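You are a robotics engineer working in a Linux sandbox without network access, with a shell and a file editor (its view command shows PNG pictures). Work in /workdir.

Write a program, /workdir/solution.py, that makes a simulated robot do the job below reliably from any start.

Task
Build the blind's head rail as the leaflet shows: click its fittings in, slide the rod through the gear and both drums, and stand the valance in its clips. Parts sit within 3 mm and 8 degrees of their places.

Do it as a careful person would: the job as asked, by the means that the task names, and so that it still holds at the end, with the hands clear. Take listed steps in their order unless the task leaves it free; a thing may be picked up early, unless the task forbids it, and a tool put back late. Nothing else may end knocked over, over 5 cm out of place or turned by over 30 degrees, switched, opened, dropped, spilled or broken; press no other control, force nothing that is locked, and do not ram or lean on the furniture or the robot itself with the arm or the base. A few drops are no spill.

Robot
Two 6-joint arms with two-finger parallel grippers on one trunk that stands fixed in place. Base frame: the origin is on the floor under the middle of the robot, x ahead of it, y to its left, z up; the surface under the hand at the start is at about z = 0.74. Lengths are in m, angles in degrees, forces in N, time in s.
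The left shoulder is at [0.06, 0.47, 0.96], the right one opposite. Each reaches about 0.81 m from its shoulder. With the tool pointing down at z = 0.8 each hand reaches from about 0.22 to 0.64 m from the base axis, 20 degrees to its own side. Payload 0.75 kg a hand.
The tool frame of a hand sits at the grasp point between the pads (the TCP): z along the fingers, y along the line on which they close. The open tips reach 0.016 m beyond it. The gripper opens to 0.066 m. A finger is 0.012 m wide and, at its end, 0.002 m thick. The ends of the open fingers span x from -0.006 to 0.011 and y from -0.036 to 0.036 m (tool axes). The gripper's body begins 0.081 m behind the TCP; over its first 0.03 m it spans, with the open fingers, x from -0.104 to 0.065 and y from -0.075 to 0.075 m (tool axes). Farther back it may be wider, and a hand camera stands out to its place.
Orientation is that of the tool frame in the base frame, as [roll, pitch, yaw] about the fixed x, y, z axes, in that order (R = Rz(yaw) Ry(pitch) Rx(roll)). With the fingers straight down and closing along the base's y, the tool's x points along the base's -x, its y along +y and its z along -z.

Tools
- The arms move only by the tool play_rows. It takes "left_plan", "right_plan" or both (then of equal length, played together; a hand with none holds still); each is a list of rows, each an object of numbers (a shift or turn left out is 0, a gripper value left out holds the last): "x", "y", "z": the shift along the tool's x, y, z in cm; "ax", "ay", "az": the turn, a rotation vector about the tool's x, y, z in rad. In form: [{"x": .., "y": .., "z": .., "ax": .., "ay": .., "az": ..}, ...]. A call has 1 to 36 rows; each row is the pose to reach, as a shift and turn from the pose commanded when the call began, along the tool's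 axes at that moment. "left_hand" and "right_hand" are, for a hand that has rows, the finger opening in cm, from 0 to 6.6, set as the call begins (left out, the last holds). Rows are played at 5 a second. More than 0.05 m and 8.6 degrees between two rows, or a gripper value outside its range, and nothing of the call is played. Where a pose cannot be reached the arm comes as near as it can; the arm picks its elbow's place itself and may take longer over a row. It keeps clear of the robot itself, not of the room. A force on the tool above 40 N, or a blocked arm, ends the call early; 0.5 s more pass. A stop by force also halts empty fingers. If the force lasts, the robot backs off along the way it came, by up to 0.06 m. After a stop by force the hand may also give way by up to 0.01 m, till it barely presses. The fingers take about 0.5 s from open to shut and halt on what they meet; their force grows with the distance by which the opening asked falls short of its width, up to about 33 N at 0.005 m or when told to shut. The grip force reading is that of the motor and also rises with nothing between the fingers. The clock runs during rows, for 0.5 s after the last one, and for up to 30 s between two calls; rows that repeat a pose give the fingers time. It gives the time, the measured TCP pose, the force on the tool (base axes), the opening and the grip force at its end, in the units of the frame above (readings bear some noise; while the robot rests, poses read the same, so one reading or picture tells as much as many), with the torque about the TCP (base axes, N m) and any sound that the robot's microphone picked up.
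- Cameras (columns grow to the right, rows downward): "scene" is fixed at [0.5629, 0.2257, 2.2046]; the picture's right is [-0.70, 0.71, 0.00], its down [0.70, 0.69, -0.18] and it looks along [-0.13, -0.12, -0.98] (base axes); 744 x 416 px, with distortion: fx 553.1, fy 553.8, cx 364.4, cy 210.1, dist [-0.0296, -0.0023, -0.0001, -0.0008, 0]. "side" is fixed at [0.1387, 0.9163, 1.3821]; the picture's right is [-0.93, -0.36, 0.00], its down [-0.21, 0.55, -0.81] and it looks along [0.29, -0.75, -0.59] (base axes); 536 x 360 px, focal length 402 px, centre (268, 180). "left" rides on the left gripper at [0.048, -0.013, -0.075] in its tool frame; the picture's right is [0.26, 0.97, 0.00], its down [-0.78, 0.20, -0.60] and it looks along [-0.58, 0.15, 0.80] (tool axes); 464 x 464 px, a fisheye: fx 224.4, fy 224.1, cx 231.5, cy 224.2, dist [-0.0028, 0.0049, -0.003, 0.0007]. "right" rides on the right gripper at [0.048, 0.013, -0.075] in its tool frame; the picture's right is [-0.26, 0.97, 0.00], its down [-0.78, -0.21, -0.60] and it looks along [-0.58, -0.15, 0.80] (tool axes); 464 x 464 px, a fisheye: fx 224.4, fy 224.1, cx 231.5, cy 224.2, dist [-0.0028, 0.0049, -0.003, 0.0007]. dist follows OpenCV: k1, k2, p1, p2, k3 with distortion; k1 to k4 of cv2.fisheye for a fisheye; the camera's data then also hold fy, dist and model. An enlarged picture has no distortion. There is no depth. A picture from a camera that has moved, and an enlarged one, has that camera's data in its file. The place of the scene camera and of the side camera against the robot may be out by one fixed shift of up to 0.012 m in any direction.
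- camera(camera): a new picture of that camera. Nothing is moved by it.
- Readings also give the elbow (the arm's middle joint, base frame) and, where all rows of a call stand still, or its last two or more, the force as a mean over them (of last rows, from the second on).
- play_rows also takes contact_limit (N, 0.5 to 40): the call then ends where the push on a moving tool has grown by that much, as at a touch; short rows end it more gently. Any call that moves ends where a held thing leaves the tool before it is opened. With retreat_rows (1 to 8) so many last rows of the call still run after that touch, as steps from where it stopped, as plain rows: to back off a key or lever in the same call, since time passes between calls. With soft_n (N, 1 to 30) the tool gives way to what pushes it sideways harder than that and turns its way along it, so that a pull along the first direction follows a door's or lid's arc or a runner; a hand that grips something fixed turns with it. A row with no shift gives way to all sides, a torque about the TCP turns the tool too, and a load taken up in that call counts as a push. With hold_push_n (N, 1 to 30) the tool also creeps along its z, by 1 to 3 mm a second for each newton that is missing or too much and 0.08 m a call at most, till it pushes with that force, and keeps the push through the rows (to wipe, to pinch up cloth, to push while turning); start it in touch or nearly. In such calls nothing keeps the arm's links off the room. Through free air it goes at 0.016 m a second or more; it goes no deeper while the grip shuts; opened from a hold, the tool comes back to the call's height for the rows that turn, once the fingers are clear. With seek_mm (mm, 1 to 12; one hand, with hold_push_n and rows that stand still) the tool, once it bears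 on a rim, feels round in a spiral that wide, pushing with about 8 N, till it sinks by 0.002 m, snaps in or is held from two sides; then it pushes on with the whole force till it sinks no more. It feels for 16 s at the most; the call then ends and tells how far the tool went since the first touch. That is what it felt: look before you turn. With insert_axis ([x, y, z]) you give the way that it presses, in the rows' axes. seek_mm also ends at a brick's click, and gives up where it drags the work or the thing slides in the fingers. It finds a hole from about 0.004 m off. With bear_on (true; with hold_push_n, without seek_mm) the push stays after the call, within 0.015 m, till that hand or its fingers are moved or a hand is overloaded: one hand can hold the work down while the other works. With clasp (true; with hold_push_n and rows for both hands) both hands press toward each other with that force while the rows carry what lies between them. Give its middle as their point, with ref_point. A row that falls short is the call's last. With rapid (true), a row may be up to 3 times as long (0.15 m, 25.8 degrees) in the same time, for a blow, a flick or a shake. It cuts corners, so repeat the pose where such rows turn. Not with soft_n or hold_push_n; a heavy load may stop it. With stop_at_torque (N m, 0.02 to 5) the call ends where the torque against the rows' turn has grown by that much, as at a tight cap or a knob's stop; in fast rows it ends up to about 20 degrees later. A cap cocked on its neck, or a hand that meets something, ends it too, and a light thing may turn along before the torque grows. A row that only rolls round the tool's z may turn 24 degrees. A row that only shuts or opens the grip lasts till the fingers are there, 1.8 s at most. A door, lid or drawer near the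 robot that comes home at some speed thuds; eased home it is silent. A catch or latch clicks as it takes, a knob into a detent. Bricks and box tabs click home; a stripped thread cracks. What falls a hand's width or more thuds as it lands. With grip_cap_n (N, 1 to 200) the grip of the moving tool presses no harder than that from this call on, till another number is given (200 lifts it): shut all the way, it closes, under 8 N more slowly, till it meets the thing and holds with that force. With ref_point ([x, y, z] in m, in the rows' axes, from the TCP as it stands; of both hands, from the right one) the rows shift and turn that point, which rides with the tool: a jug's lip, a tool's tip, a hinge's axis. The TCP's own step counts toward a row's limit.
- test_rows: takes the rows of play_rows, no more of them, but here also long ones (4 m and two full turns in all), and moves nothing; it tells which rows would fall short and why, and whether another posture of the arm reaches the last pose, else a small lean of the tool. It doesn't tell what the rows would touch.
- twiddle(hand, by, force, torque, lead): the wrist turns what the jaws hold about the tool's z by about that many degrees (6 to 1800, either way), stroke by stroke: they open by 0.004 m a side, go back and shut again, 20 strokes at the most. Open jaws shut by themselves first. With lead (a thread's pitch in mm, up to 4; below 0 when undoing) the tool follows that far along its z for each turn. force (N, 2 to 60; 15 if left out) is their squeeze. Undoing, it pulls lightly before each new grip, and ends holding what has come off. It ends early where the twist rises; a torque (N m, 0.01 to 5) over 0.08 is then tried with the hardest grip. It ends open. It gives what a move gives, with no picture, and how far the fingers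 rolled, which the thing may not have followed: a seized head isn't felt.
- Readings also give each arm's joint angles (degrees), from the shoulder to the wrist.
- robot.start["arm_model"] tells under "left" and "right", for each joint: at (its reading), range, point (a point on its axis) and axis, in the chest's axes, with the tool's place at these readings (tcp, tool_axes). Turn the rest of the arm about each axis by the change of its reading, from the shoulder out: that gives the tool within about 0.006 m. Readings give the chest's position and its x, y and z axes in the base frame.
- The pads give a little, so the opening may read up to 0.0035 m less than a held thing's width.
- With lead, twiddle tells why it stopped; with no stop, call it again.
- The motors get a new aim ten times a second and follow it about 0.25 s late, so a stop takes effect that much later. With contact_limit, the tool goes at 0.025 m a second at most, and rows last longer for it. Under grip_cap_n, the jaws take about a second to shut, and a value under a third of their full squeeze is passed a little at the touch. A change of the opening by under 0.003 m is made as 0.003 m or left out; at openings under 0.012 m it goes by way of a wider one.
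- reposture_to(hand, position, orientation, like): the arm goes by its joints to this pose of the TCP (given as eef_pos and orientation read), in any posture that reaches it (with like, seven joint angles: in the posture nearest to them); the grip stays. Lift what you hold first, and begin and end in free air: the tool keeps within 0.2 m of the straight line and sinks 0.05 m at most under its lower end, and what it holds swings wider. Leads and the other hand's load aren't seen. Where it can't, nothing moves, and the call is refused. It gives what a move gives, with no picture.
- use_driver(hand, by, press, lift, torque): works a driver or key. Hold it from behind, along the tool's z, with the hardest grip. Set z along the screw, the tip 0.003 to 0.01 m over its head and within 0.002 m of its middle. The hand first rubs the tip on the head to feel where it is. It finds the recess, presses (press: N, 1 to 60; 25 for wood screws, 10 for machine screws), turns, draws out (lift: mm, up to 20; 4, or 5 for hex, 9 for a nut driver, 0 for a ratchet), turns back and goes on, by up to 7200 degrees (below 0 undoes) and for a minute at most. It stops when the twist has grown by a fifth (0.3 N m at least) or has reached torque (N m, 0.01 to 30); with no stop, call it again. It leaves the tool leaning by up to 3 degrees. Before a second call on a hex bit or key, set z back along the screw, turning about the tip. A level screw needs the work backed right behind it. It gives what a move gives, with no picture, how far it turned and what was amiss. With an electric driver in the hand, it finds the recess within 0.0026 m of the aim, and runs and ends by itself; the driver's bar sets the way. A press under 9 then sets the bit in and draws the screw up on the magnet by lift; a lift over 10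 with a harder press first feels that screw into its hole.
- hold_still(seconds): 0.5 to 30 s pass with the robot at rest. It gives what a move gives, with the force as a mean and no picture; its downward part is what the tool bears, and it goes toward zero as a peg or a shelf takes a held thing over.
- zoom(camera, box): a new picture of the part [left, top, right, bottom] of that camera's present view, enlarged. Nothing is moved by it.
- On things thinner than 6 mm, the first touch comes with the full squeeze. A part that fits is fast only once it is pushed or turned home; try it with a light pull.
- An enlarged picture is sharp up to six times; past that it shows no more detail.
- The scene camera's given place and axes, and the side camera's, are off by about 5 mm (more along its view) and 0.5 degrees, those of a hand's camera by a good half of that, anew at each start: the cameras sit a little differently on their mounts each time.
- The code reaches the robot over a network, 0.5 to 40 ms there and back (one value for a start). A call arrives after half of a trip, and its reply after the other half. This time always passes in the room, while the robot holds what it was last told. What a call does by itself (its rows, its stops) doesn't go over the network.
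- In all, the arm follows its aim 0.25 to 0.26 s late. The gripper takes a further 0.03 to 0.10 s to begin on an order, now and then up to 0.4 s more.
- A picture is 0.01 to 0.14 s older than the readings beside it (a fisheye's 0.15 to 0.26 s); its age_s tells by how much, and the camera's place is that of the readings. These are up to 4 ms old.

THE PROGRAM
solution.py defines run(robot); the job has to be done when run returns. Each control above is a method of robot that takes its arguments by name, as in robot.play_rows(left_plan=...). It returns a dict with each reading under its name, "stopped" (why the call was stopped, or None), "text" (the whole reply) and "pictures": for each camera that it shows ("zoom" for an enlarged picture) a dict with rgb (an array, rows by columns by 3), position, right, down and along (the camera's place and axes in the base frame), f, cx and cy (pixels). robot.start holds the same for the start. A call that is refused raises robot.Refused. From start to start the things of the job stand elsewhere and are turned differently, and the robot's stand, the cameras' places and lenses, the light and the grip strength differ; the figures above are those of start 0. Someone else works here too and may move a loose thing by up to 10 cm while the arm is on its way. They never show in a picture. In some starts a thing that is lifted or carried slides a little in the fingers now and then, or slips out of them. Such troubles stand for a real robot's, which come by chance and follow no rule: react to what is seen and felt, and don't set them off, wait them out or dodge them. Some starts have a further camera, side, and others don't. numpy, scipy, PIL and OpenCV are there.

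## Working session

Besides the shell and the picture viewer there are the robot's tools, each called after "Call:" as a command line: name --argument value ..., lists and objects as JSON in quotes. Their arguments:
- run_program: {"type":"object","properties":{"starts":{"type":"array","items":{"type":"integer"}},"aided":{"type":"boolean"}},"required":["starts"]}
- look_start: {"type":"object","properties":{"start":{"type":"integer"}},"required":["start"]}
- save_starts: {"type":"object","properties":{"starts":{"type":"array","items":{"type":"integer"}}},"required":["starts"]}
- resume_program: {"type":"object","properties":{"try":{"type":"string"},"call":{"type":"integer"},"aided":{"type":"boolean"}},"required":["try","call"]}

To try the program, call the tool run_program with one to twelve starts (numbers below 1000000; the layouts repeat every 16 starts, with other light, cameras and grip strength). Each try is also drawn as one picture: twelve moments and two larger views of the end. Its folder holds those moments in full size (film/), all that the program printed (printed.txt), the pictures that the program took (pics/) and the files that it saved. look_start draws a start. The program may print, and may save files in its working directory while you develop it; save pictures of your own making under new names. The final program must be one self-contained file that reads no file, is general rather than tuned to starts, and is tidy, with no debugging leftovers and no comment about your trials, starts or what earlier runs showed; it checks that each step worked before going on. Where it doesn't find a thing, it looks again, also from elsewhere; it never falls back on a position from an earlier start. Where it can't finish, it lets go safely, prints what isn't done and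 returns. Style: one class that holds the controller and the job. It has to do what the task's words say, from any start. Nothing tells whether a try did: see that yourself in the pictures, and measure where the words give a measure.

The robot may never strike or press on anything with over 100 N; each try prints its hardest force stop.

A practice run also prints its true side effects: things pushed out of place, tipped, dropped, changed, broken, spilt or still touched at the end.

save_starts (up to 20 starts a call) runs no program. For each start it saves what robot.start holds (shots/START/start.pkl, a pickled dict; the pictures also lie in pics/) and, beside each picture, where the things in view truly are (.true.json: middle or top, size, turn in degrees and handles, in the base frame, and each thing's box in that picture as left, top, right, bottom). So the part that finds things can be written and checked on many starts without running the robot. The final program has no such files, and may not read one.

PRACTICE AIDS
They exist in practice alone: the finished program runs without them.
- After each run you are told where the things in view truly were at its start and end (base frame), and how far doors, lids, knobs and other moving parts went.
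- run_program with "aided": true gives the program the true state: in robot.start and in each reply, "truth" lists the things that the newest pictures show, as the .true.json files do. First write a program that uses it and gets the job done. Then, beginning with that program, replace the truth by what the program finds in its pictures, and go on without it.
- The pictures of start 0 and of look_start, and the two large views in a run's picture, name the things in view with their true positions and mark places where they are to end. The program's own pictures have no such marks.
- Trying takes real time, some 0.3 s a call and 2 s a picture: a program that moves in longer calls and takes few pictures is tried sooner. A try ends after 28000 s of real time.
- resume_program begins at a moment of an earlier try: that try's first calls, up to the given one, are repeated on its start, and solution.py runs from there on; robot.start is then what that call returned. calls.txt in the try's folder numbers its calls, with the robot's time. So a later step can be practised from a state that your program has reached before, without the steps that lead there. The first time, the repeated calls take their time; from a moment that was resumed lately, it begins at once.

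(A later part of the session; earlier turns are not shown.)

```bash
cd /workdir; ls; ls src; wc -l src/*; ls runs | tail -20
```

```text
alt1.py
bak
board.pkl
cal.py
cal2.py
cases.pkl
dbg.py
det.pkl
dev.py
e1.py
e2.py
e3.py
e4.py
e5.py
e6.py
e7.py
e8.py
ed.py
f1.py
f10.py
f11.py
f12.py
f13.py
f14.py
f15.py
f16.py
f17.py
f18.py
f2.py
f3.py
f4.py
f5.py
f6.py
f7.py
f8.py
f9.py
finger.pkl
g1.py
g2.py
g3.py
h1.py
h10.py
h11.py
h12.py
h13.py
h2.py
h3.py
h4.py
h5.py
h6.py
h7.py
h8.py
h9.py
i1.py
k1.py
k2.py
k3.py
k4.py
k5.py
kin.pkl
lib0.py
mk.py
models.py
mont.py
old_chain.py
ovm.py
pics
plot.py
q.py
railviews.pkl
rawlib.py
rect.py
rest.pkl
runs
shots
solution.py
src
start0
stitch.py
t.py
t1.py
t2.py
t3.py
t4.py
t5.py
t6.py
truth.py
v
x1.py
x10.py
x2.py
x3.py
x4.py
x5.py
x6.py
x7.py
x8.py
x9.py
a_geom.py
b_fit.py
c_arm.py
d_shapes.py
e_find.py
m_class.py
n_know.py
o_see.py
p_plan.py
q_moves.py
r_job.py
y_run.py
   212 src/a_geom.py
   220 src/b_fit.py
    84 src/c_arm.py
   256 src/d_shapes.py
   186 src/e_find.py
   157 src/m_class.py
   172 src/n_know.py
   157 src/o_see.py
   193 src/p_plan.py
   128 src/q_moves.py
   267 src/r_job.py
    64 src/y_run.py
  2096 total
024_start55
024_start56
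024_start57
024_start58
024_start59
025_start51
026_start51
027_start60
027_start61
027_start62
027_start63
027_start64
027_start65
027_start66
027_start67
027_start68
027_start69
027_start70
027_start71
028_start63
```

```bash
cd /workdir; cat src/r_job.py
```

```text
    # ------------------------------------------------------------ lowering parts into the rail

    def seats(self, step):
        """The poses in the room that count as this step's seat."""
        yaws = (0,) if step.kind in (CLIP, VALANCE) else (0, 180)
        return [self.place(self.rail) @ shift(z=DRUM_DROP * (step.kind is DRUM)) @ step.seat @ turn(Z, yaw) @ turn(X, roll)
                for yaw in yaws for roll in (range(-15, 16, 5) if step.kind.rolls else [0])]

    def offset(self, thing, base, seat):
        """How far the thing's middle is from this seat on the base, in mm along the base's axes."""
        centre = thing.kind.body.centre
        return (apply(self.relative(thing, base), centre) - apply(seat, centre)) / MM

    def click_home(self, arm, thing, base, seat):
        """Presses the held thing down ever harder till it clicks.

        An end plate looks alike either way up but clicks only one way, so one that is down in silence is upside down.
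        """
        clicks = self.clicks
        for force in (22, 30, 36):
            self.bear_down(arm, force, self.middle_of(thing))
            self.ease(arm)
            if self.clicks > clicks:
                return
        if thing.kind is PLATE and self.offset(thing, base, seat)[2] < 1.5:
            thing.frame, arm.way_back.frame = (frame @ PLATE.twins[1] for frame in (thing.frame, arm.way_back.frame))
            self.loosen(base, (2, 2, 0, 0, 0, 0.5))
            raise RuntimeError('it does not click this way up')

    def insert(self, thing, leg, base, gates, clicks=False):
        """Lowers the held thing onto the base gate by gate. Where it catches, it is lifted, measured anew and tried again."""
        arm, seat, before = leg.arm, inverse(self.place(base)) @ leg.frame, self.clicks

        def goal(along, aside, height):
            return self.place(base) @ shift(along, aside * np.sign(seat[1, 1]), height) @ seat @ inverse(thing.frame)

        def passes(height, aside, feel, last):
            self.glide(arm, goal(feel[0], feel[1] + aside, height + 5), 8 * MM, thing.frame[:3, 3])
            self.check_hold(arm)
            self.look(arm, [thing, base], None if thing.kind.long else self.middle_of(thing) - 0.015 * Z)
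            self.sink(arm, goal(feel[0], feel[1] + aside, -1 if last else height - 6), 3 * MM, thing.frame[:3, 3])
            reached = self.offset(thing, base, seat)[2]
            if not (last and clicks):
                return reached < (3 if last else height - 2.5)
            if reached < 6 and self.clicks == before:
                self.click_home(arm, thing, base, seat)
            return reached < 6 and self.clicks > before

        self.go_to(arm, goal(0, gates[0][1], 0))
        if not self.look(arm, [base, thing])[0]:
            raise RuntimeError(f'the {base.kind.name} is not where it was')
        for gate in gates:
            for feel in FEELERS:
                if passes(*gate, 1.2 * np.array(feel), gate is gates[-1]):
                    break
                self.loosen(base, (1, 1, 0, 0, 0, 0.2))
                self.loosen(thing, (1, 0.1, 1, 0.5, 0.1 / thing.kind.body.radius, 0.5), TIP[:3, 3])
            else:
                raise RuntimeError(f'the {thing.kind.name} does not go in')
        self.let_go(arm, leg.release)
        self.loosen(base, (0.5, 0.5, 0, 0, 0, 0.15))
        seat = shift(z=-DRUM_DROP * (thing.kind is DRUM)) @ seat
        self.restate(thing, base, seat, (1, 0.5, 0.5, 1, 0.3, 0.2) if thing.kind.long else (1, 1, 1.5, 2, 2, 2))
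        self.rise(arm)
        return self.look(arm, [thing, base], None if thing.kind.long else self.middle_of(thing))[0]

    def bring(self, thing, leg, goals):
        """Takes the thing leg by leg until it is held for the last one, and gives that leg."""
        for _ in range(7):
            self.pick(thing, leg)
            leg = self.next_leg(thing, goals())
            if leg is None:
                break
            if leg.final:
                return leg
            if leg.hangs:
                self.insert(thing, leg, self.thing_of(BOARD), FIN_GATES)
            else:
                self.put_down(thing, leg)
            leg = self.next_leg(thing, goals())
            if leg is None:
                break
        raise RuntimeError(f'no way was found to bring the {thing.kind.name} on')

    def make_room(self, thing, goals):
        """Puts the loose things that stand in this one's way aside, until there is a way."""
        blockers, sweep = self.in_the_way(thing, goals)
        for other in blockers:
            places = self.places_aside(other, sweep)
            leg = self.next_leg(other, places) if places else None
            if leg:
                self.put_down(other, self.bring(other, leg, lambda: places))
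                if self.next_leg(thing, goals):
                    return

    def choose(self, step):
        """The loose thing that is easiest to bring to this step's seat, and the first leg of its way."""
        loose = [thing for thing in self.things if thing.kind is step.kind and thing.step is None]
        for remedy in (lambda thing: thing.lost and self.search(thing), self.search,
                       lambda thing: self.make_room(thing, self.seats(step))):
            for thing in loose:
                remedy(thing)
            ways = [(thing, self.next_leg(thing, self.seats(step))) for thing in loose if not thing.lost]
            if any(leg for _, leg in ways):
                return min((way for way in ways if way[1]), key=lambda way: way[1].cost)
        raise RuntimeError(f'no way was found to bring {step.name} to its place')

    def fit_part(self, step):
        thing, leg = self.choose(step)
        shown = self.insert(thing, self.bring(thing, leg, lambda: self.seats(step)), self.rail, step.gates, step.clicks)
        if not step.clicks:
            middle = None if thing.kind.long else self.middle_of(thing)
            thing.lost = not (shown or self.look(self.hover_over(self.middle_of(thing)), [thing, self.rail], middle)[0])
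            if thing.lost or np.linalg.norm(self.offset(thing, self.rail, step.seat)) > 2.5:
                raise RuntimeError(f'{step.name} is not in its place')
        thing.step = step

    # ------------------------------------------------------------ the rod

    def rod_tip(self, rod):
        """How far along the rail the rod's front end is, in mm."""
        return apply(self.relative(rod, self.rail), ROD_TIP * MM * X)[0] / MM

    def easiest(self, arm, ways, but=()):
        """The index of the easiest of these ways for the shut hand; a way is a list of poses that it goes through."""
        costs, obstacles = self.posture_cost(arm, ways).sum(1), self.obstacles(but)
        for k in np.argsort(costs):
            if np.isfinite(costs[k]) and min(hand_room(shift(z=4) @ tool, 0, obstacles) for tool in ways[k]) > 2 * MM:
                return k
        raise RuntimeError(f'the {arm.name} hand finds no room at the rail')

    def hold_rail(self, arm):
        """Holds the light rail down on the table with shut fingers, so that the rod doesn't drag it along."""
        if not arm.bearing:
            press = RAIL_PRESSES[self.easiest(arm, self.place(self.rail) @ RAIL_PRESSES[:, None])]
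            self.go_to(arm, self.place(self.rail) @ press, alone=False)
            self.locate_rail(arm)
            self.glide(arm, shift(z=15) @ self.place(self.rail) @ press, opening=0)
            self.sink(arm, shift(z=-1) @ self.place(self.rail) @ press, 4 * MM)
            self.bear_down(arm, 15, apply(self.place(arm), TIP[:3, 3]))

    def locate_rail(self, arm):
        """Measures the rail anew, with the parts in it, which show best how far it has slid lengthwise."""
        self.loosen(self.rail, (1.5, 4, 0, 0, 0, 0.3))
        if not self.look(arm, [self.rail], more=5)[0]:
            self.rail.lost = True
            raise RuntimeError('the head rail is not where it was')

    def slide(self, arm, tip, feel=(0, 0), step=6 * MM):
        """Moves the held rod along the holes' axis until its front end is this far along the rail. Gives how far it got."""
        rod = arm.held
        roll = rotvec(self.relative(rod, self.rail)[:3, :3])[0] / DEG
        self.glide(arm, self.place(self.rail) @ shift(tip - ROD_TIP, feel[0], ROD_AXIS + feel[1]) @ turn(X, roll) @ inverse(rod.frame),
                   step, apply(rod.frame, ROD_TIP * MM * X))
        return self.rod_tip(rod)

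    def watch_rod(self, arm):
        """Measures the held rod against the rail. The fingers hide its front end, so the other hand looks too."""
        rod = arm.held
        self.loosen(self.rail, (0.5, 1.5, 0, 0, 0, 0.15))
        self.loosen(rod, (0.3, 0.1, 0.3, 0.1, 0.3, 0.2), TIP[:3, 3])
        self.look(arm, [rod, self.rail])
        self.look(self.other(arm), [rod, self.rail], apply(self.place(rod), (0.15, 0, 0)))

    @staticmethod
    def creep(advance, hole, until):
        """Feels the rod into a drum and on, in short steps: a hard push on a rod that sticks would unlatch the fittings."""
        reached = advance(hole - 4, (0, 0))
        for feel in 1.7 * np.array(FEELERS * 3):
            if reached < hole + 3:
                advance(hole - 10, feel)
                reached = hole - 1
            while True:
                before, reached = reached, advance(min(reached + 10, until), feel)
                if reached > until - 7:
                    return
                if reached < before + 4.5:
                    break
        raise RuntimeError('the tilt rod sticks at a drum')

    def thread(self, arm):
        """Slides the held rod through the gear under the other hand's eye, then through the left drum with the rail held."""
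        rod, (gear, drum, _) = arm.held, HOLES
        for feel in 2 * np.array(FEELERS):
            self.slide(arm, gear - 10)
            self.watch_rod(arm)
            for tip in (gear - 4, gear + 12):
                self.slide(arm, tip, feel, 3 * MM)
            self.watch_rod(arm)
            if self.rod_tip(rod) > gear + 6:
                break
        else:
            raise RuntimeError('the tilt rod catches at the gear')
        self.slide(arm, drum - 15)
        self.watch_rod(arm)
        self.hold_rail(self.other(arm))
        self.creep(lambda tip, feel: self.slide(arm, tip, feel, 4 * MM), drum,
                   gear - 20 + ROD_TIP - (inverse(rod.frame) @ TIP)[0, 3] / MM)

    def start_rod(self, rod):
        """Takes the rod and slides it in from the left till the fingers are at the gear. If that fails, it is drawn out again."""
        if rod.lost:
            self.search(rod)
        lined_up = self.place(self.rail) @ shift(HOLES[0] - 15 - ROD_TIP, 0, ROD_AXIS)
        leg = self.plan(rod, [lined_up @ turn(X, roll) for roll in range(-45, 46, 15)])
        if leg is None:
            raise RuntimeError('no way was found to bring the tilt rod to the gear')
        self.pick(rod, leg)
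        arm, other = leg.arm, self.other(leg.arm)
        self.go_to(arm, leg.frame @ inverse(rod.frame))
        self.go_to(other, self.viewpoint(other, apply(self.place(self.rail), (-0.2, 0, 0))), alone=False)
        self.locate_rail(other)
        self.check_hold(arm)
        self.look(other, [rod, self.rail])
        try:
            self.slide(arm, HOLES[0] - 15)
            self.thread(arm)
        finally:
            tip = self.rod_tip(rod)
            if tip > HOLES[1] + 60:
                self.ease(arm)
                self.let_go(arm, 0.02)
                self.restate(rod, self.rail, shift(tip - ROD_TIP, 0, ROD_AXIS), (2, 1, 1, 0, 1, 1))
            else:
                self.slide(arm, HOLES[0] - 15)

    def push_rod(self, rod, home):
        """Pushes the rod's rear end with shut fingers till its front end, beyond the right drum, stops at the cord lock.

        The soft arm falls behind its aim where the rod stops, and runs on to its aim if it has slipped past the rod.
        """
        arm, start = self.arms[0], self.rod_tip(rod) - 20

        def behind(tip, aside=0.0, up=0.0):
            return self.place(self.rail) @ shift(tip - 2 * ROD_TIP, aside, ROD_AXIS + up)

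        def push(tip, feel=(0, 0)):
            self.glide(arm, behind(tip, *feel) @ way, 4 * MM)
            return (inverse(behind(0)) @ self.place(arm) @ inverse(way))[0, 3] / MM

        way = ROD_PUSHES[self.easiest(arm, np.array([behind(start), behind(home)]) @ ROD_PUSHES[:, None], [rod])]
        self.hold_rail(self.other(arm))
        self.go_to(arm, behind(start) @ way, alone=False)
        self.look(arm, [rod, self.rail])
        aside = apply(self.relative(rod, self.rail), -ROD_TIP * MM * X)[1] / MM
        self.glide(arm, behind(start, aside, 20) @ way, opening=0)
        self.sink(arm, behind(start, aside) @ way, 5 * MM)
        push(start + 22, (aside, 0))
        self.creep(push, HOLES[2], HOLES[2] + 35)
        push(home - 20)
        self.look(arm, [self.rail, self.thing_of(GEAR)], more=0)
        reached = push(home + 5)
        push(reached - 10)
        self.rise(arm)
        if not home - 3 < reached < home + 2.5:
            raise RuntimeError('the tilt rod does not go all the way in')

    def fit_rod(self, step):
        rod = self.thing_of(ROD)
        if rod.parent is not self.rail:
            self.start_rod(rod)
        self.push_rod(rod, step.seat[0, 3] / MM + ROD_TIP)
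        self.restate(rod, self.rail, step.seat, (1, 0.5, 0.5, 0, 0.2, 0.2))
        self.rise(self.arms[1])
        self.locate_rail(self.arms[0])
        rod.step = step
```

```bash
cd /workdir; cat src/y_run.py src/m_class.py src/q_moves.py
```

```text
    # ------------------------------------------------------------ the whole job

    def shift_rail(self):
        """Slides the empty rail a little way along the table, if its seats are at the edge of the arms' reach."""
        move, start = self.rail_move(), self.place(self.rail)
        leg = None if move is None else self.plan(self.rail, [pose(move) @ start])
        if leg:
            self.grasp(self.rail, leg)
            try:
                self.glide(leg.arm, pose(move) @ self.place(leg.arm), 4 * MM)
            finally:
                self.let_go(leg.arm, leg.release)
                self.sighted(self.rail, leg.arm.camera, pose(move) @ start, (3, 3, 0.1, 0.1, 0.1, 1.5))
                self.rise(leg.arm)
            self.look(leg.arm, [self.rail])

    def prepare(self):
        for arm in self.arms:
            self.take_over(arm)
        self.survey()
        if self.rail.lost:
            self.search(self.rail)
        self.table_marks = np.vstack([apply(frame, body.corners) for body, frame in self.obstacles()[:-1]])
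        for arm in self.arms:
            self.calibrate(arm)
        self.shift_rail()

    def carry_out(self, step):
        """Does one step of the leaflet. After a trouble it tidies up, looks at the table afresh and tries again."""
        self.mishaps = []
        for tries in range(8):
            try:
                if tries:
                    self.recover()
                    if not any(thing.lost for thing in self.things if thing.kind is step.kind):
                        self.survey()
                    if self.rail.lost:
                        self.search(self.rail)
                return self.fit_rod(step) if step.kind is ROD else self.fit_part(step)
            except (RuntimeError, self.robot.Refused) as trouble:
                print(f'While fitting {step.name}: {trouble}.')
                self.mishaps.append(self.target)
        raise RuntimeError(f'{step.name} could not be fitted')

    def run(self):
        try:
            self.prepare()
            for step in STEPS:
                self.carry_out(step)
        except Exception as trouble:
            print(f'Giving up: {trouble}.')
        try:
            self.recover()
            for arm in self.arms:
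                self.park(arm)
        except Exception as trouble:
            print(f'The hands could not be cleared: {trouble}.')
        undone = [step.name for step in STEPS if not any(thing.step is step for thing in self.things)]
        print(f'Not done: {", ".join(undone)}.' if undone else 'The head rail is built.')


def run(robot):
    HeadRailJob(robot).run()


# ---------------------------------------------------------------- the job

DOUBT_UNITS = np.repeat([MM, DEG], 3)
JOINT_PLAY = np.array([0.04, 0.04, 0.05, 0.08, 0.08, 0.1]) * DEG
ARM_DOUBT = np.concatenate([np.array([1.6, 0.8, 0.8, 3, 3, 3]) * DEG, JOINT_PLAY, (3, 3, 3, 0.3, 0.3, 0) * DOUBT_UNITS])
FEELERS = [(0, 0), (0, 0), (1, 0), (-1, 0), (0, 1), (0, -1)]        # where to aim, try after try, at a gap
# A view is: metres along the rail, reach, height, and the hand's roll, pitch and spin.
CALIBRATION_VIEWS = [(-0.2, 0.42, 0.24, 0, 0, 0), (0, 0.52, 0.19, -20, -15, -130), (-0.1, 0.36, 0.17, 20, -25, -40),
                     (-0.25, 0.5, 0.16, 15, 10, 60), (-0.05, 0.45, 0.18, -15, -20, 150)]


class HeadRailJob:
    """Drives both arms, keeps track of where everything is, and builds the head rail."""

    def __init__(self, robot):
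        self.robot, self.clicks, self.mishaps, self.target = robot, 0, [], DOWN
        self.covariance, self.nodes = np.zeros((0, 0)), []
        self.arms = [Record(name=name, side=side, at=self.grow(ARM_DOUBT), errors=np.zeros(18), joints=np.zeros(6),
                            chain=arm_chain(robot.start['arm_model'][name], robot.start['chest position']),
                            drag=FRICTION.copy(), opening=OPEN, held=None, gripped=0, parked=False, bearing=False,
                            finger_views=0, lens=robot.start['pictures'][name])
                     for name, side in (('left', 1), ('right', -1))]
        self.read(robot.start)
        for arm in self.arms:
            mount = inverse(arm.reading) @ camera_pose(robot.start['pictures'][arm.name])
            arm.camera = self.add_node(mount, arm, (3, 3, 3, 0.3, 0.3, 0.3))
        self.scene = self.add_node(pose(robot.start['pictures']['scene']['position'], np.array([-Y, -X, -Z]).T), None,
                                   (7, 7, 10, 0.5, 0.5, 0.5))
        self.things = [self.add_node(pose((0.35, 0.15, TABLE)), None, np.zeros(6), kind=kind, lost=True, step=None)
                       for kind in [RAIL, BOARD, REST, LEAFLET, ROD, VALANCE, *FITTINGS] for _ in range(kind.count)]
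        self.rail = self.thing_of(RAIL)

    # ------------------------------------------------------------ driving the arms

    def read(self, reply):
        """Takes in a reply's readings; the joint angles are sharpened by the finer reading of the tool's pose."""
        weight = np.array([1 / (0.05 * MM)] * 3 + [1 / (0.04 * DEG)] * 3)
        for arm in self.arms:
            if arm.name + '_eef_pos' in reply:
                axes = Rotation.from_euler('xyz', reply[arm.name + '_orientation'], degrees=True).as_matrix()
                arm.reading = pose(reply[arm.name + '_eef_pos'], axes)
                q = np.array(reply[arm.name + '_joint angles'])[USED_JOINTS] * arm.chain.signs * DEG
                rates = joint_rates(arm.chain, q, arm.reading[:3, 3]) * weight[:, None]
                miss = gap(arm.reading, forward(arm.chain, q)) * weight
                self.note_joints(arm, q + np.linalg.solve(rates.T @ rates + np.eye(6) * weight[3] ** 2, rates.T @ miss))
                arm.width = reply[arm.name + '_grip_width']
        heard = ' '.join(line for line in reply['text'].splitlines() if line.startswith('heard'))
        self.clicks += heard.count('snap') - heard.count('pop')
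        return reply

    def take_over(self, arm):
        """Sets the arm's aim to where it stands, so that the commanded pose is known again."""
        arm.aim = arm.joints - sag(arm.chain, arm.joints)
        arm.command, like = forward(arm.chain, arm.aim), np.zeros(7)
        like[USED_JOINTS] = arm.aim * arm.chain.signs / DEG
        angles = Rotation.from_matrix(arm.command[:3, :3]).as_euler('xyz', degrees=True)
        try:
            self.read(self.robot.reposture_to(hand=arm.name, position=arm.command[:3, 3].tolist(),
                                              orientation=angles.tolist(), like=like.tolist()))
        except self.robot.Refused:
            arm.aim, arm.command = arm.joints, arm.reading

    def play(self, arm, aims, opening=None):
        """Sends the motors through these joint aims. Raises RuntimeError if the robot stops on the way."""
        steps, aim, command = [], arm.aim, arm.command
        for goal in aims:
            goal = np.clip(goal, arm.chain.low + 0.3 * DEG, arm.chain.high - 0.3 * DEG)
            count = 1
            while True:
                between = [aim + (goal - aim) * (k + 1) / count for k in range(count)]
                frames = [forward(arm.chain, q) for q in between]
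                moves = np.array([gap(b, a) for a, b in zip([command] + frames, frames)])
                excess = max(np.linalg.norm(moves[:, :3], axis=1).max() / 0.04,
                             np.linalg.norm(moves[:, 3:], axis=1).max() / (8 * DEG),
                             np.abs(goal - aim).max() / count / (10 * DEG))
                if excess <= 1:
                    break
                count = math.ceil(count * excess)
            steps += zip(between, frames)
            aim, command = goal, frames[-1]
        if opening is not None:
            arm.opening = min(max(opening, 0.0), OPEN)
        while steps:
            rows, back = [], inverse(arm.command)
            while steps and len(rows) < 36:
                step = gap(back @ steps[0][1], np.eye(4))
                if np.linalg.norm(step[3:]) > 165 * DEG:
                    break
                rows.append(dict(zip(('x', 'y', 'z', 'ax', 'ay', 'az'), (step * (100, 100, 100, 1, 1, 1)).tolist())))
                arm.aim, arm.command = steps.pop(0)
            order = {arm.name + '_plan': rows}
            if opening is not None:
                order[arm.name + '_hand'], opening = float(100 * arm.opening), None
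            reply = self.read(self.robot.play_rows(**order))
            stopped = reply['stopped'] or ('out of reach' in reply['text'] and 'out of reach')
            if stopped:
                if 'left the tool' in stopped:
                    arm.gripped = math.inf
                self.take_over(arm)
                raise RuntimeError(f'the {arm.name} arm was stopped: {stopped}')

    def follow(self, arm, path, opening=None, rest=1):
        """Moves through these joint readings, with each aim set ahead by the joint's friction and sag."""
        aims, before, lead, arm.bearing = [], arm.joints, np.zeros(6), False
        for q in path:
            lead = np.clip(lead + 8 * (q - before), -FRICTION, arm.drag)
            aims.append(q + lead - sag(arm.chain, q))
            before = q
        self.play(arm, aims + aims[-1:] * rest + [aims[-1] - lead], opening)

    def trace(self, arm, tools, point=None, opening=None):
        """Moves the tool through these poses, with most care for one of its points.

        The big joints stick, so those that would hardly move are left at rest and the wrist makes up for them.
        """
        path, start = self.joints_for(arm, np.array(tools)), arm.joints
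        rates = joint_rates(arm.chain, path[-1], apply(tools[-1], TIP[:3, 3] if point is None else point))
        idle = (np.arange(6) < 3) & (np.abs(path - start).max(0) * np.linalg.norm(rates[:3], axis=0) < 2 * MM)
        rates *= np.array([1, 1, 0.4, 0.03, 0.03, 0.1])[:, None]
        path[:, ~idle] += (path - start)[:, idle] @ (np.linalg.pinv(rates[:, ~idle]) @ rates[:, idle]).T
        path[:, idle] = start[idle]
        self.follow(arm, path, opening)
        if path[-1, 1] - start[1] > 1.5 * DEG and abs(path[-1, 1] - arm.joints[1]) < 0.45 * DEG:
            arm.drag[1] = np.clip(arm.drag[1] + 0.5 * (path[-1, 1] - arm.joints[1]), 0.4 * DEG, DEG)

    def glide(self, arm, tool, step=12 * MM, point=None, opening=None):
        """Moves the tool straight to this pose, by this much in each row and gently at the end."""
        here = self.place(arm)
        way = gap(tool, here)
        count = math.ceil(max(np.linalg.norm(way[:3]) / step, np.linalg.norm(way[3:]) / (5 * DEG), 1))
        self.trace(arm, [nudge(here, way * share) for share in (*(np.arange(1, count) / count), 1 - 0.3 / count, 1)], point, opening)

    def sink(self, arm, tool, step, point=None):
        """Lines the tool up over this pose, then lowers it plumb into it."""
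        for _ in range(3):
            height = gap(self.place(arm), tool)[2]
            miss = self.joints_for(arm, pose(height * Z) @ tool) - arm.joints
            if np.abs(miss[[0, 2]] * (0.5, 0.4)).max() < 1.5 * MM and abs(miss[5]) < DEG:
                break
            self.trace(arm, [pose(height * Z) @ tool], point)
        heights = np.linspace(height, 0, math.ceil(abs(height) / step) + 1)
        self.trace(arm, [pose(up * Z) @ tool for up in heights], point)

    def set_fingers(self, arm, opening):
        self.play(arm, [arm.aim] * 3, opening)

    def bear_down(self, arm, force, point):
        """Builds up this downward force at a point, from where the arm stands. It stays till the arm is moved."""
        start = arm.joints - sag(arm.chain, arm.joints)
        torques = -force * joint_rates(arm.chain, arm.joints, point)[2]
        self.play(arm, [start + GIVE * torques * min(k / 5, 1) for k in range(1, 8)])
        arm.bearing = True

    def ease(self, arm):
        self.follow(arm, [arm.joints], rest=0)

    # ------------------------------------------------------------ moving about

    def other(self, arm):
        return self.arms[arm.side > 0]

    def moving_points(self, arm, tool):
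        """Points on the hand and on what it holds, with the tool in this pose."""
        points = hand_points(tool, arm.width)
        if arm.held:
            body = arm.held.kind.body
            points = np.vstack([points, apply(tool @ arm.held.frame, np.vstack([body.corners, body.points[::12]]))])
        return points

    def raised(self, arm, tool):
        """This pose of the tool, lifted to the cruising height."""
        return pose(max(CRUISE - self.moving_points(arm, tool)[:, 2].min(), 0) * Z) @ tool

    def travel(self, arm, goal, opening=None):
        """Swings the arm to these joint readings, with the shoulder lifted wherever the way would be too low."""
        if arm.bearing or self.moving_points(arm, self.place(arm))[:, 2].min() < CRUISE - 0.012:
            self.rise(arm)
        way, obstacles = goal - arm.joints, self.obstacles([arm.held])
        count = math.ceil(np.abs(way / (np.array([3.2, 3.2, 4, 6, 6, 6.5]) * DEG)).max()) + 2
        shares = np.cumsum(np.minimum(np.minimum(np.arange(count), np.arange(count)[::-1]) + 1, 3))
        path, lifts = arm.joints + way * (shares / shares[-1])[:, None], np.zeros(count)

        def spare(q):
            points = self.moving_points(arm, self.tool_at(arm, q))
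            return min(points[:, 2].min() - CRUISE + 0.005, clearance(points, obstacles, 0.03).min() - 0.02)

        least = min(spare(arm.joints), spare(goal), 0) - MM
        for k, q in enumerate(path[:-1]):
            while lifts[k] < 40 * DEG and spare(q - lifts[k] * np.eye(6)[1]) < least:
                lifts[k] += DEG
        path[:-1, 1] -= np.maximum(lifts - 1.5 * DEG * np.abs(np.arange(count) - np.arange(count)[:, None]), 0).max(1)[:-1]
        arm.parked = False
        self.follow(arm, path, opening, rest=2)

    def park(self, arm):
        if not arm.parked:
            self.travel(arm, np.array([75 * arm.side, -30, 115, 0, 95, 0]) * DEG, None if arm.held else OPEN)
            arm.parked = True

    def go_to(self, arm, tool, opening=None, alone=True):
        """Brings the tool over this pose, at least at the cruising height; if alone, with the other arm out of the way."""
        self.target = tool
        if alone:
            self.park(self.other(arm))
        self.travel(arm, self.joints_for(arm, self.raised(arm, tool)), opening)

    # ------------------------------------------------------------ picking up and putting down

    def rise(self, arm):
        self.glide(arm, self.raised(arm, self.place(arm)), 9 * MM)

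    @staticmethod
    def holds(arm):
        return arm.width > max(0.4 * arm.gripped, MM)

    def take_hold(self, arm, thing, tool, width, twist=0 * Z):
        """Comes down around the thing to this pose and shuts the fingers. The thing then rides on the tool."""
        over = apply(self.place(thing), thing.kind.body.corners)[:, 2].max() - hand_points(tool, arm.opening)[:, 2].min()
        self.glide(arm, pose((over + 0.004) * Z) @ tool)
        self.sink(arm, tool, 7 * MM)
        if np.linalg.norm(gap(tool @ TIP, self.place(arm) @ TIP)[:3]) > 1.5 * MM:
            self.glide(arm, tool)
        opening, askew = arm.opening, np.linalg.norm(twist)
        self.set_fingers(arm, 0)
        if not (width - 0.012 * askew) * math.cos(askew) - 4.5 * MM < arm.width < width + 2 * MM + 0.012 * askew:
            self.set_fingers(arm, opening)
            thing.lost = True
            raise RuntimeError(f'the fingers missed the {thing.kind.name}')
        arm.held, arm.gripped = thing, arm.width
        arm.way_back = Record(arm=arm, frame=self.place(thing), release=opening, tool=tool)
        settled = gap(inverse(self.place(arm) @ TIP) @ tool @ TIP, np.eye(4)) * (1, 0, 1, 0, 1, 0) + (0, 0, 0, *(0.7 * twist))
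        self.restate(thing, arm, nudge(TIP, settled) @ inverse(tool @ TIP) @ self.place(thing), (0, 0, 0, *(0.4 * twist / DEG)))
        self.loosen(thing, (0.8, 0.3, 0.8, 1, 0.5, 0.4) if thing.kind.long else (1.2, 0.3, 1.2, 1, 4, 1), TIP[:3, 3])

    def grasp(self, thing, leg):
        self.go_to(leg.arm, self.place(thing) @ leg.grip, leg.opening)
        if not self.look(leg.arm, [thing], None if thing.kind.long else self.middle_of(thing))[0]:
            thing.lost = True
            raise RuntimeError(f'the {thing.kind.name} is not where it was')
        self.take_hold(leg.arm, thing, self.place(thing) @ leg.grip, leg.width, leg.twist)

    def check_hold(self, arm):
        if not self.holds(arm):
            raise RuntimeError(f'the {arm.held.kind.name} has slipped from the fingers')

    def pick(self, thing, leg):
        self.grasp(thing, leg)
        self.rise(leg.arm)
        self.check_hold(leg.arm)
        self.look(leg.arm, [thing], None if thing.kind.long else apply(self.place(leg.arm), TIP[:3, 3]), 0)

    def let_go(self, arm, opening):
        self.set_fingers(arm, opening)
        arm.held = None

    def put_down(self, thing, leg):
        arm = leg.arm
        self.go_to(arm, leg.frame @ inverse(thing.frame))
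        self.check_hold(arm)
        self.look(arm, [thing], apply(self.place(arm), TIP[:3, 3]))
        tool = leg.frame @ inverse(thing.frame)
        self.glide(arm, shift(z=25 if thing.kind.long else 8) @ tool)
        self.sink(arm, pose(max(-hand_room(tool, arm.width, []), -1.5 * MM) * Z) @ tool, 4 * MM)
        self.let_go(arm, leg.release)
        self.sighted(thing, arm.camera, leg.frame, (1.5, 1.5, 0.1, 0.1, 0.1, 0.1 / thing.kind.body.radius))
        self.rise(arm)

    def recover(self):
        """After a trouble: lifts the hands, notes what has left them, and puts back what they still hold."""
        for arm in self.arms:
            if arm.held and not self.holds(arm):
                self.attach(arm.held, None, np.zeros(6))
                arm.held.lost, arm.held = True, None
            self.rise(arm)
        for arm in self.arms:
            if arm.held:
                thing, leg = arm.held, arm.way_back
                askew = np.isinf(self.posture_cost(arm, leg.frame @ inverse(thing.frame)))
                if askew:
                    lowest = apply(leg.tool @ thing.frame, thing.kind.body.corners)[:, 2].min()
                    leg.frame = pose(max(TABLE - lowest, 0) * Z) @ leg.tool @ thing.frame
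                self.put_down(thing, leg)
                thing.lost = askew
```

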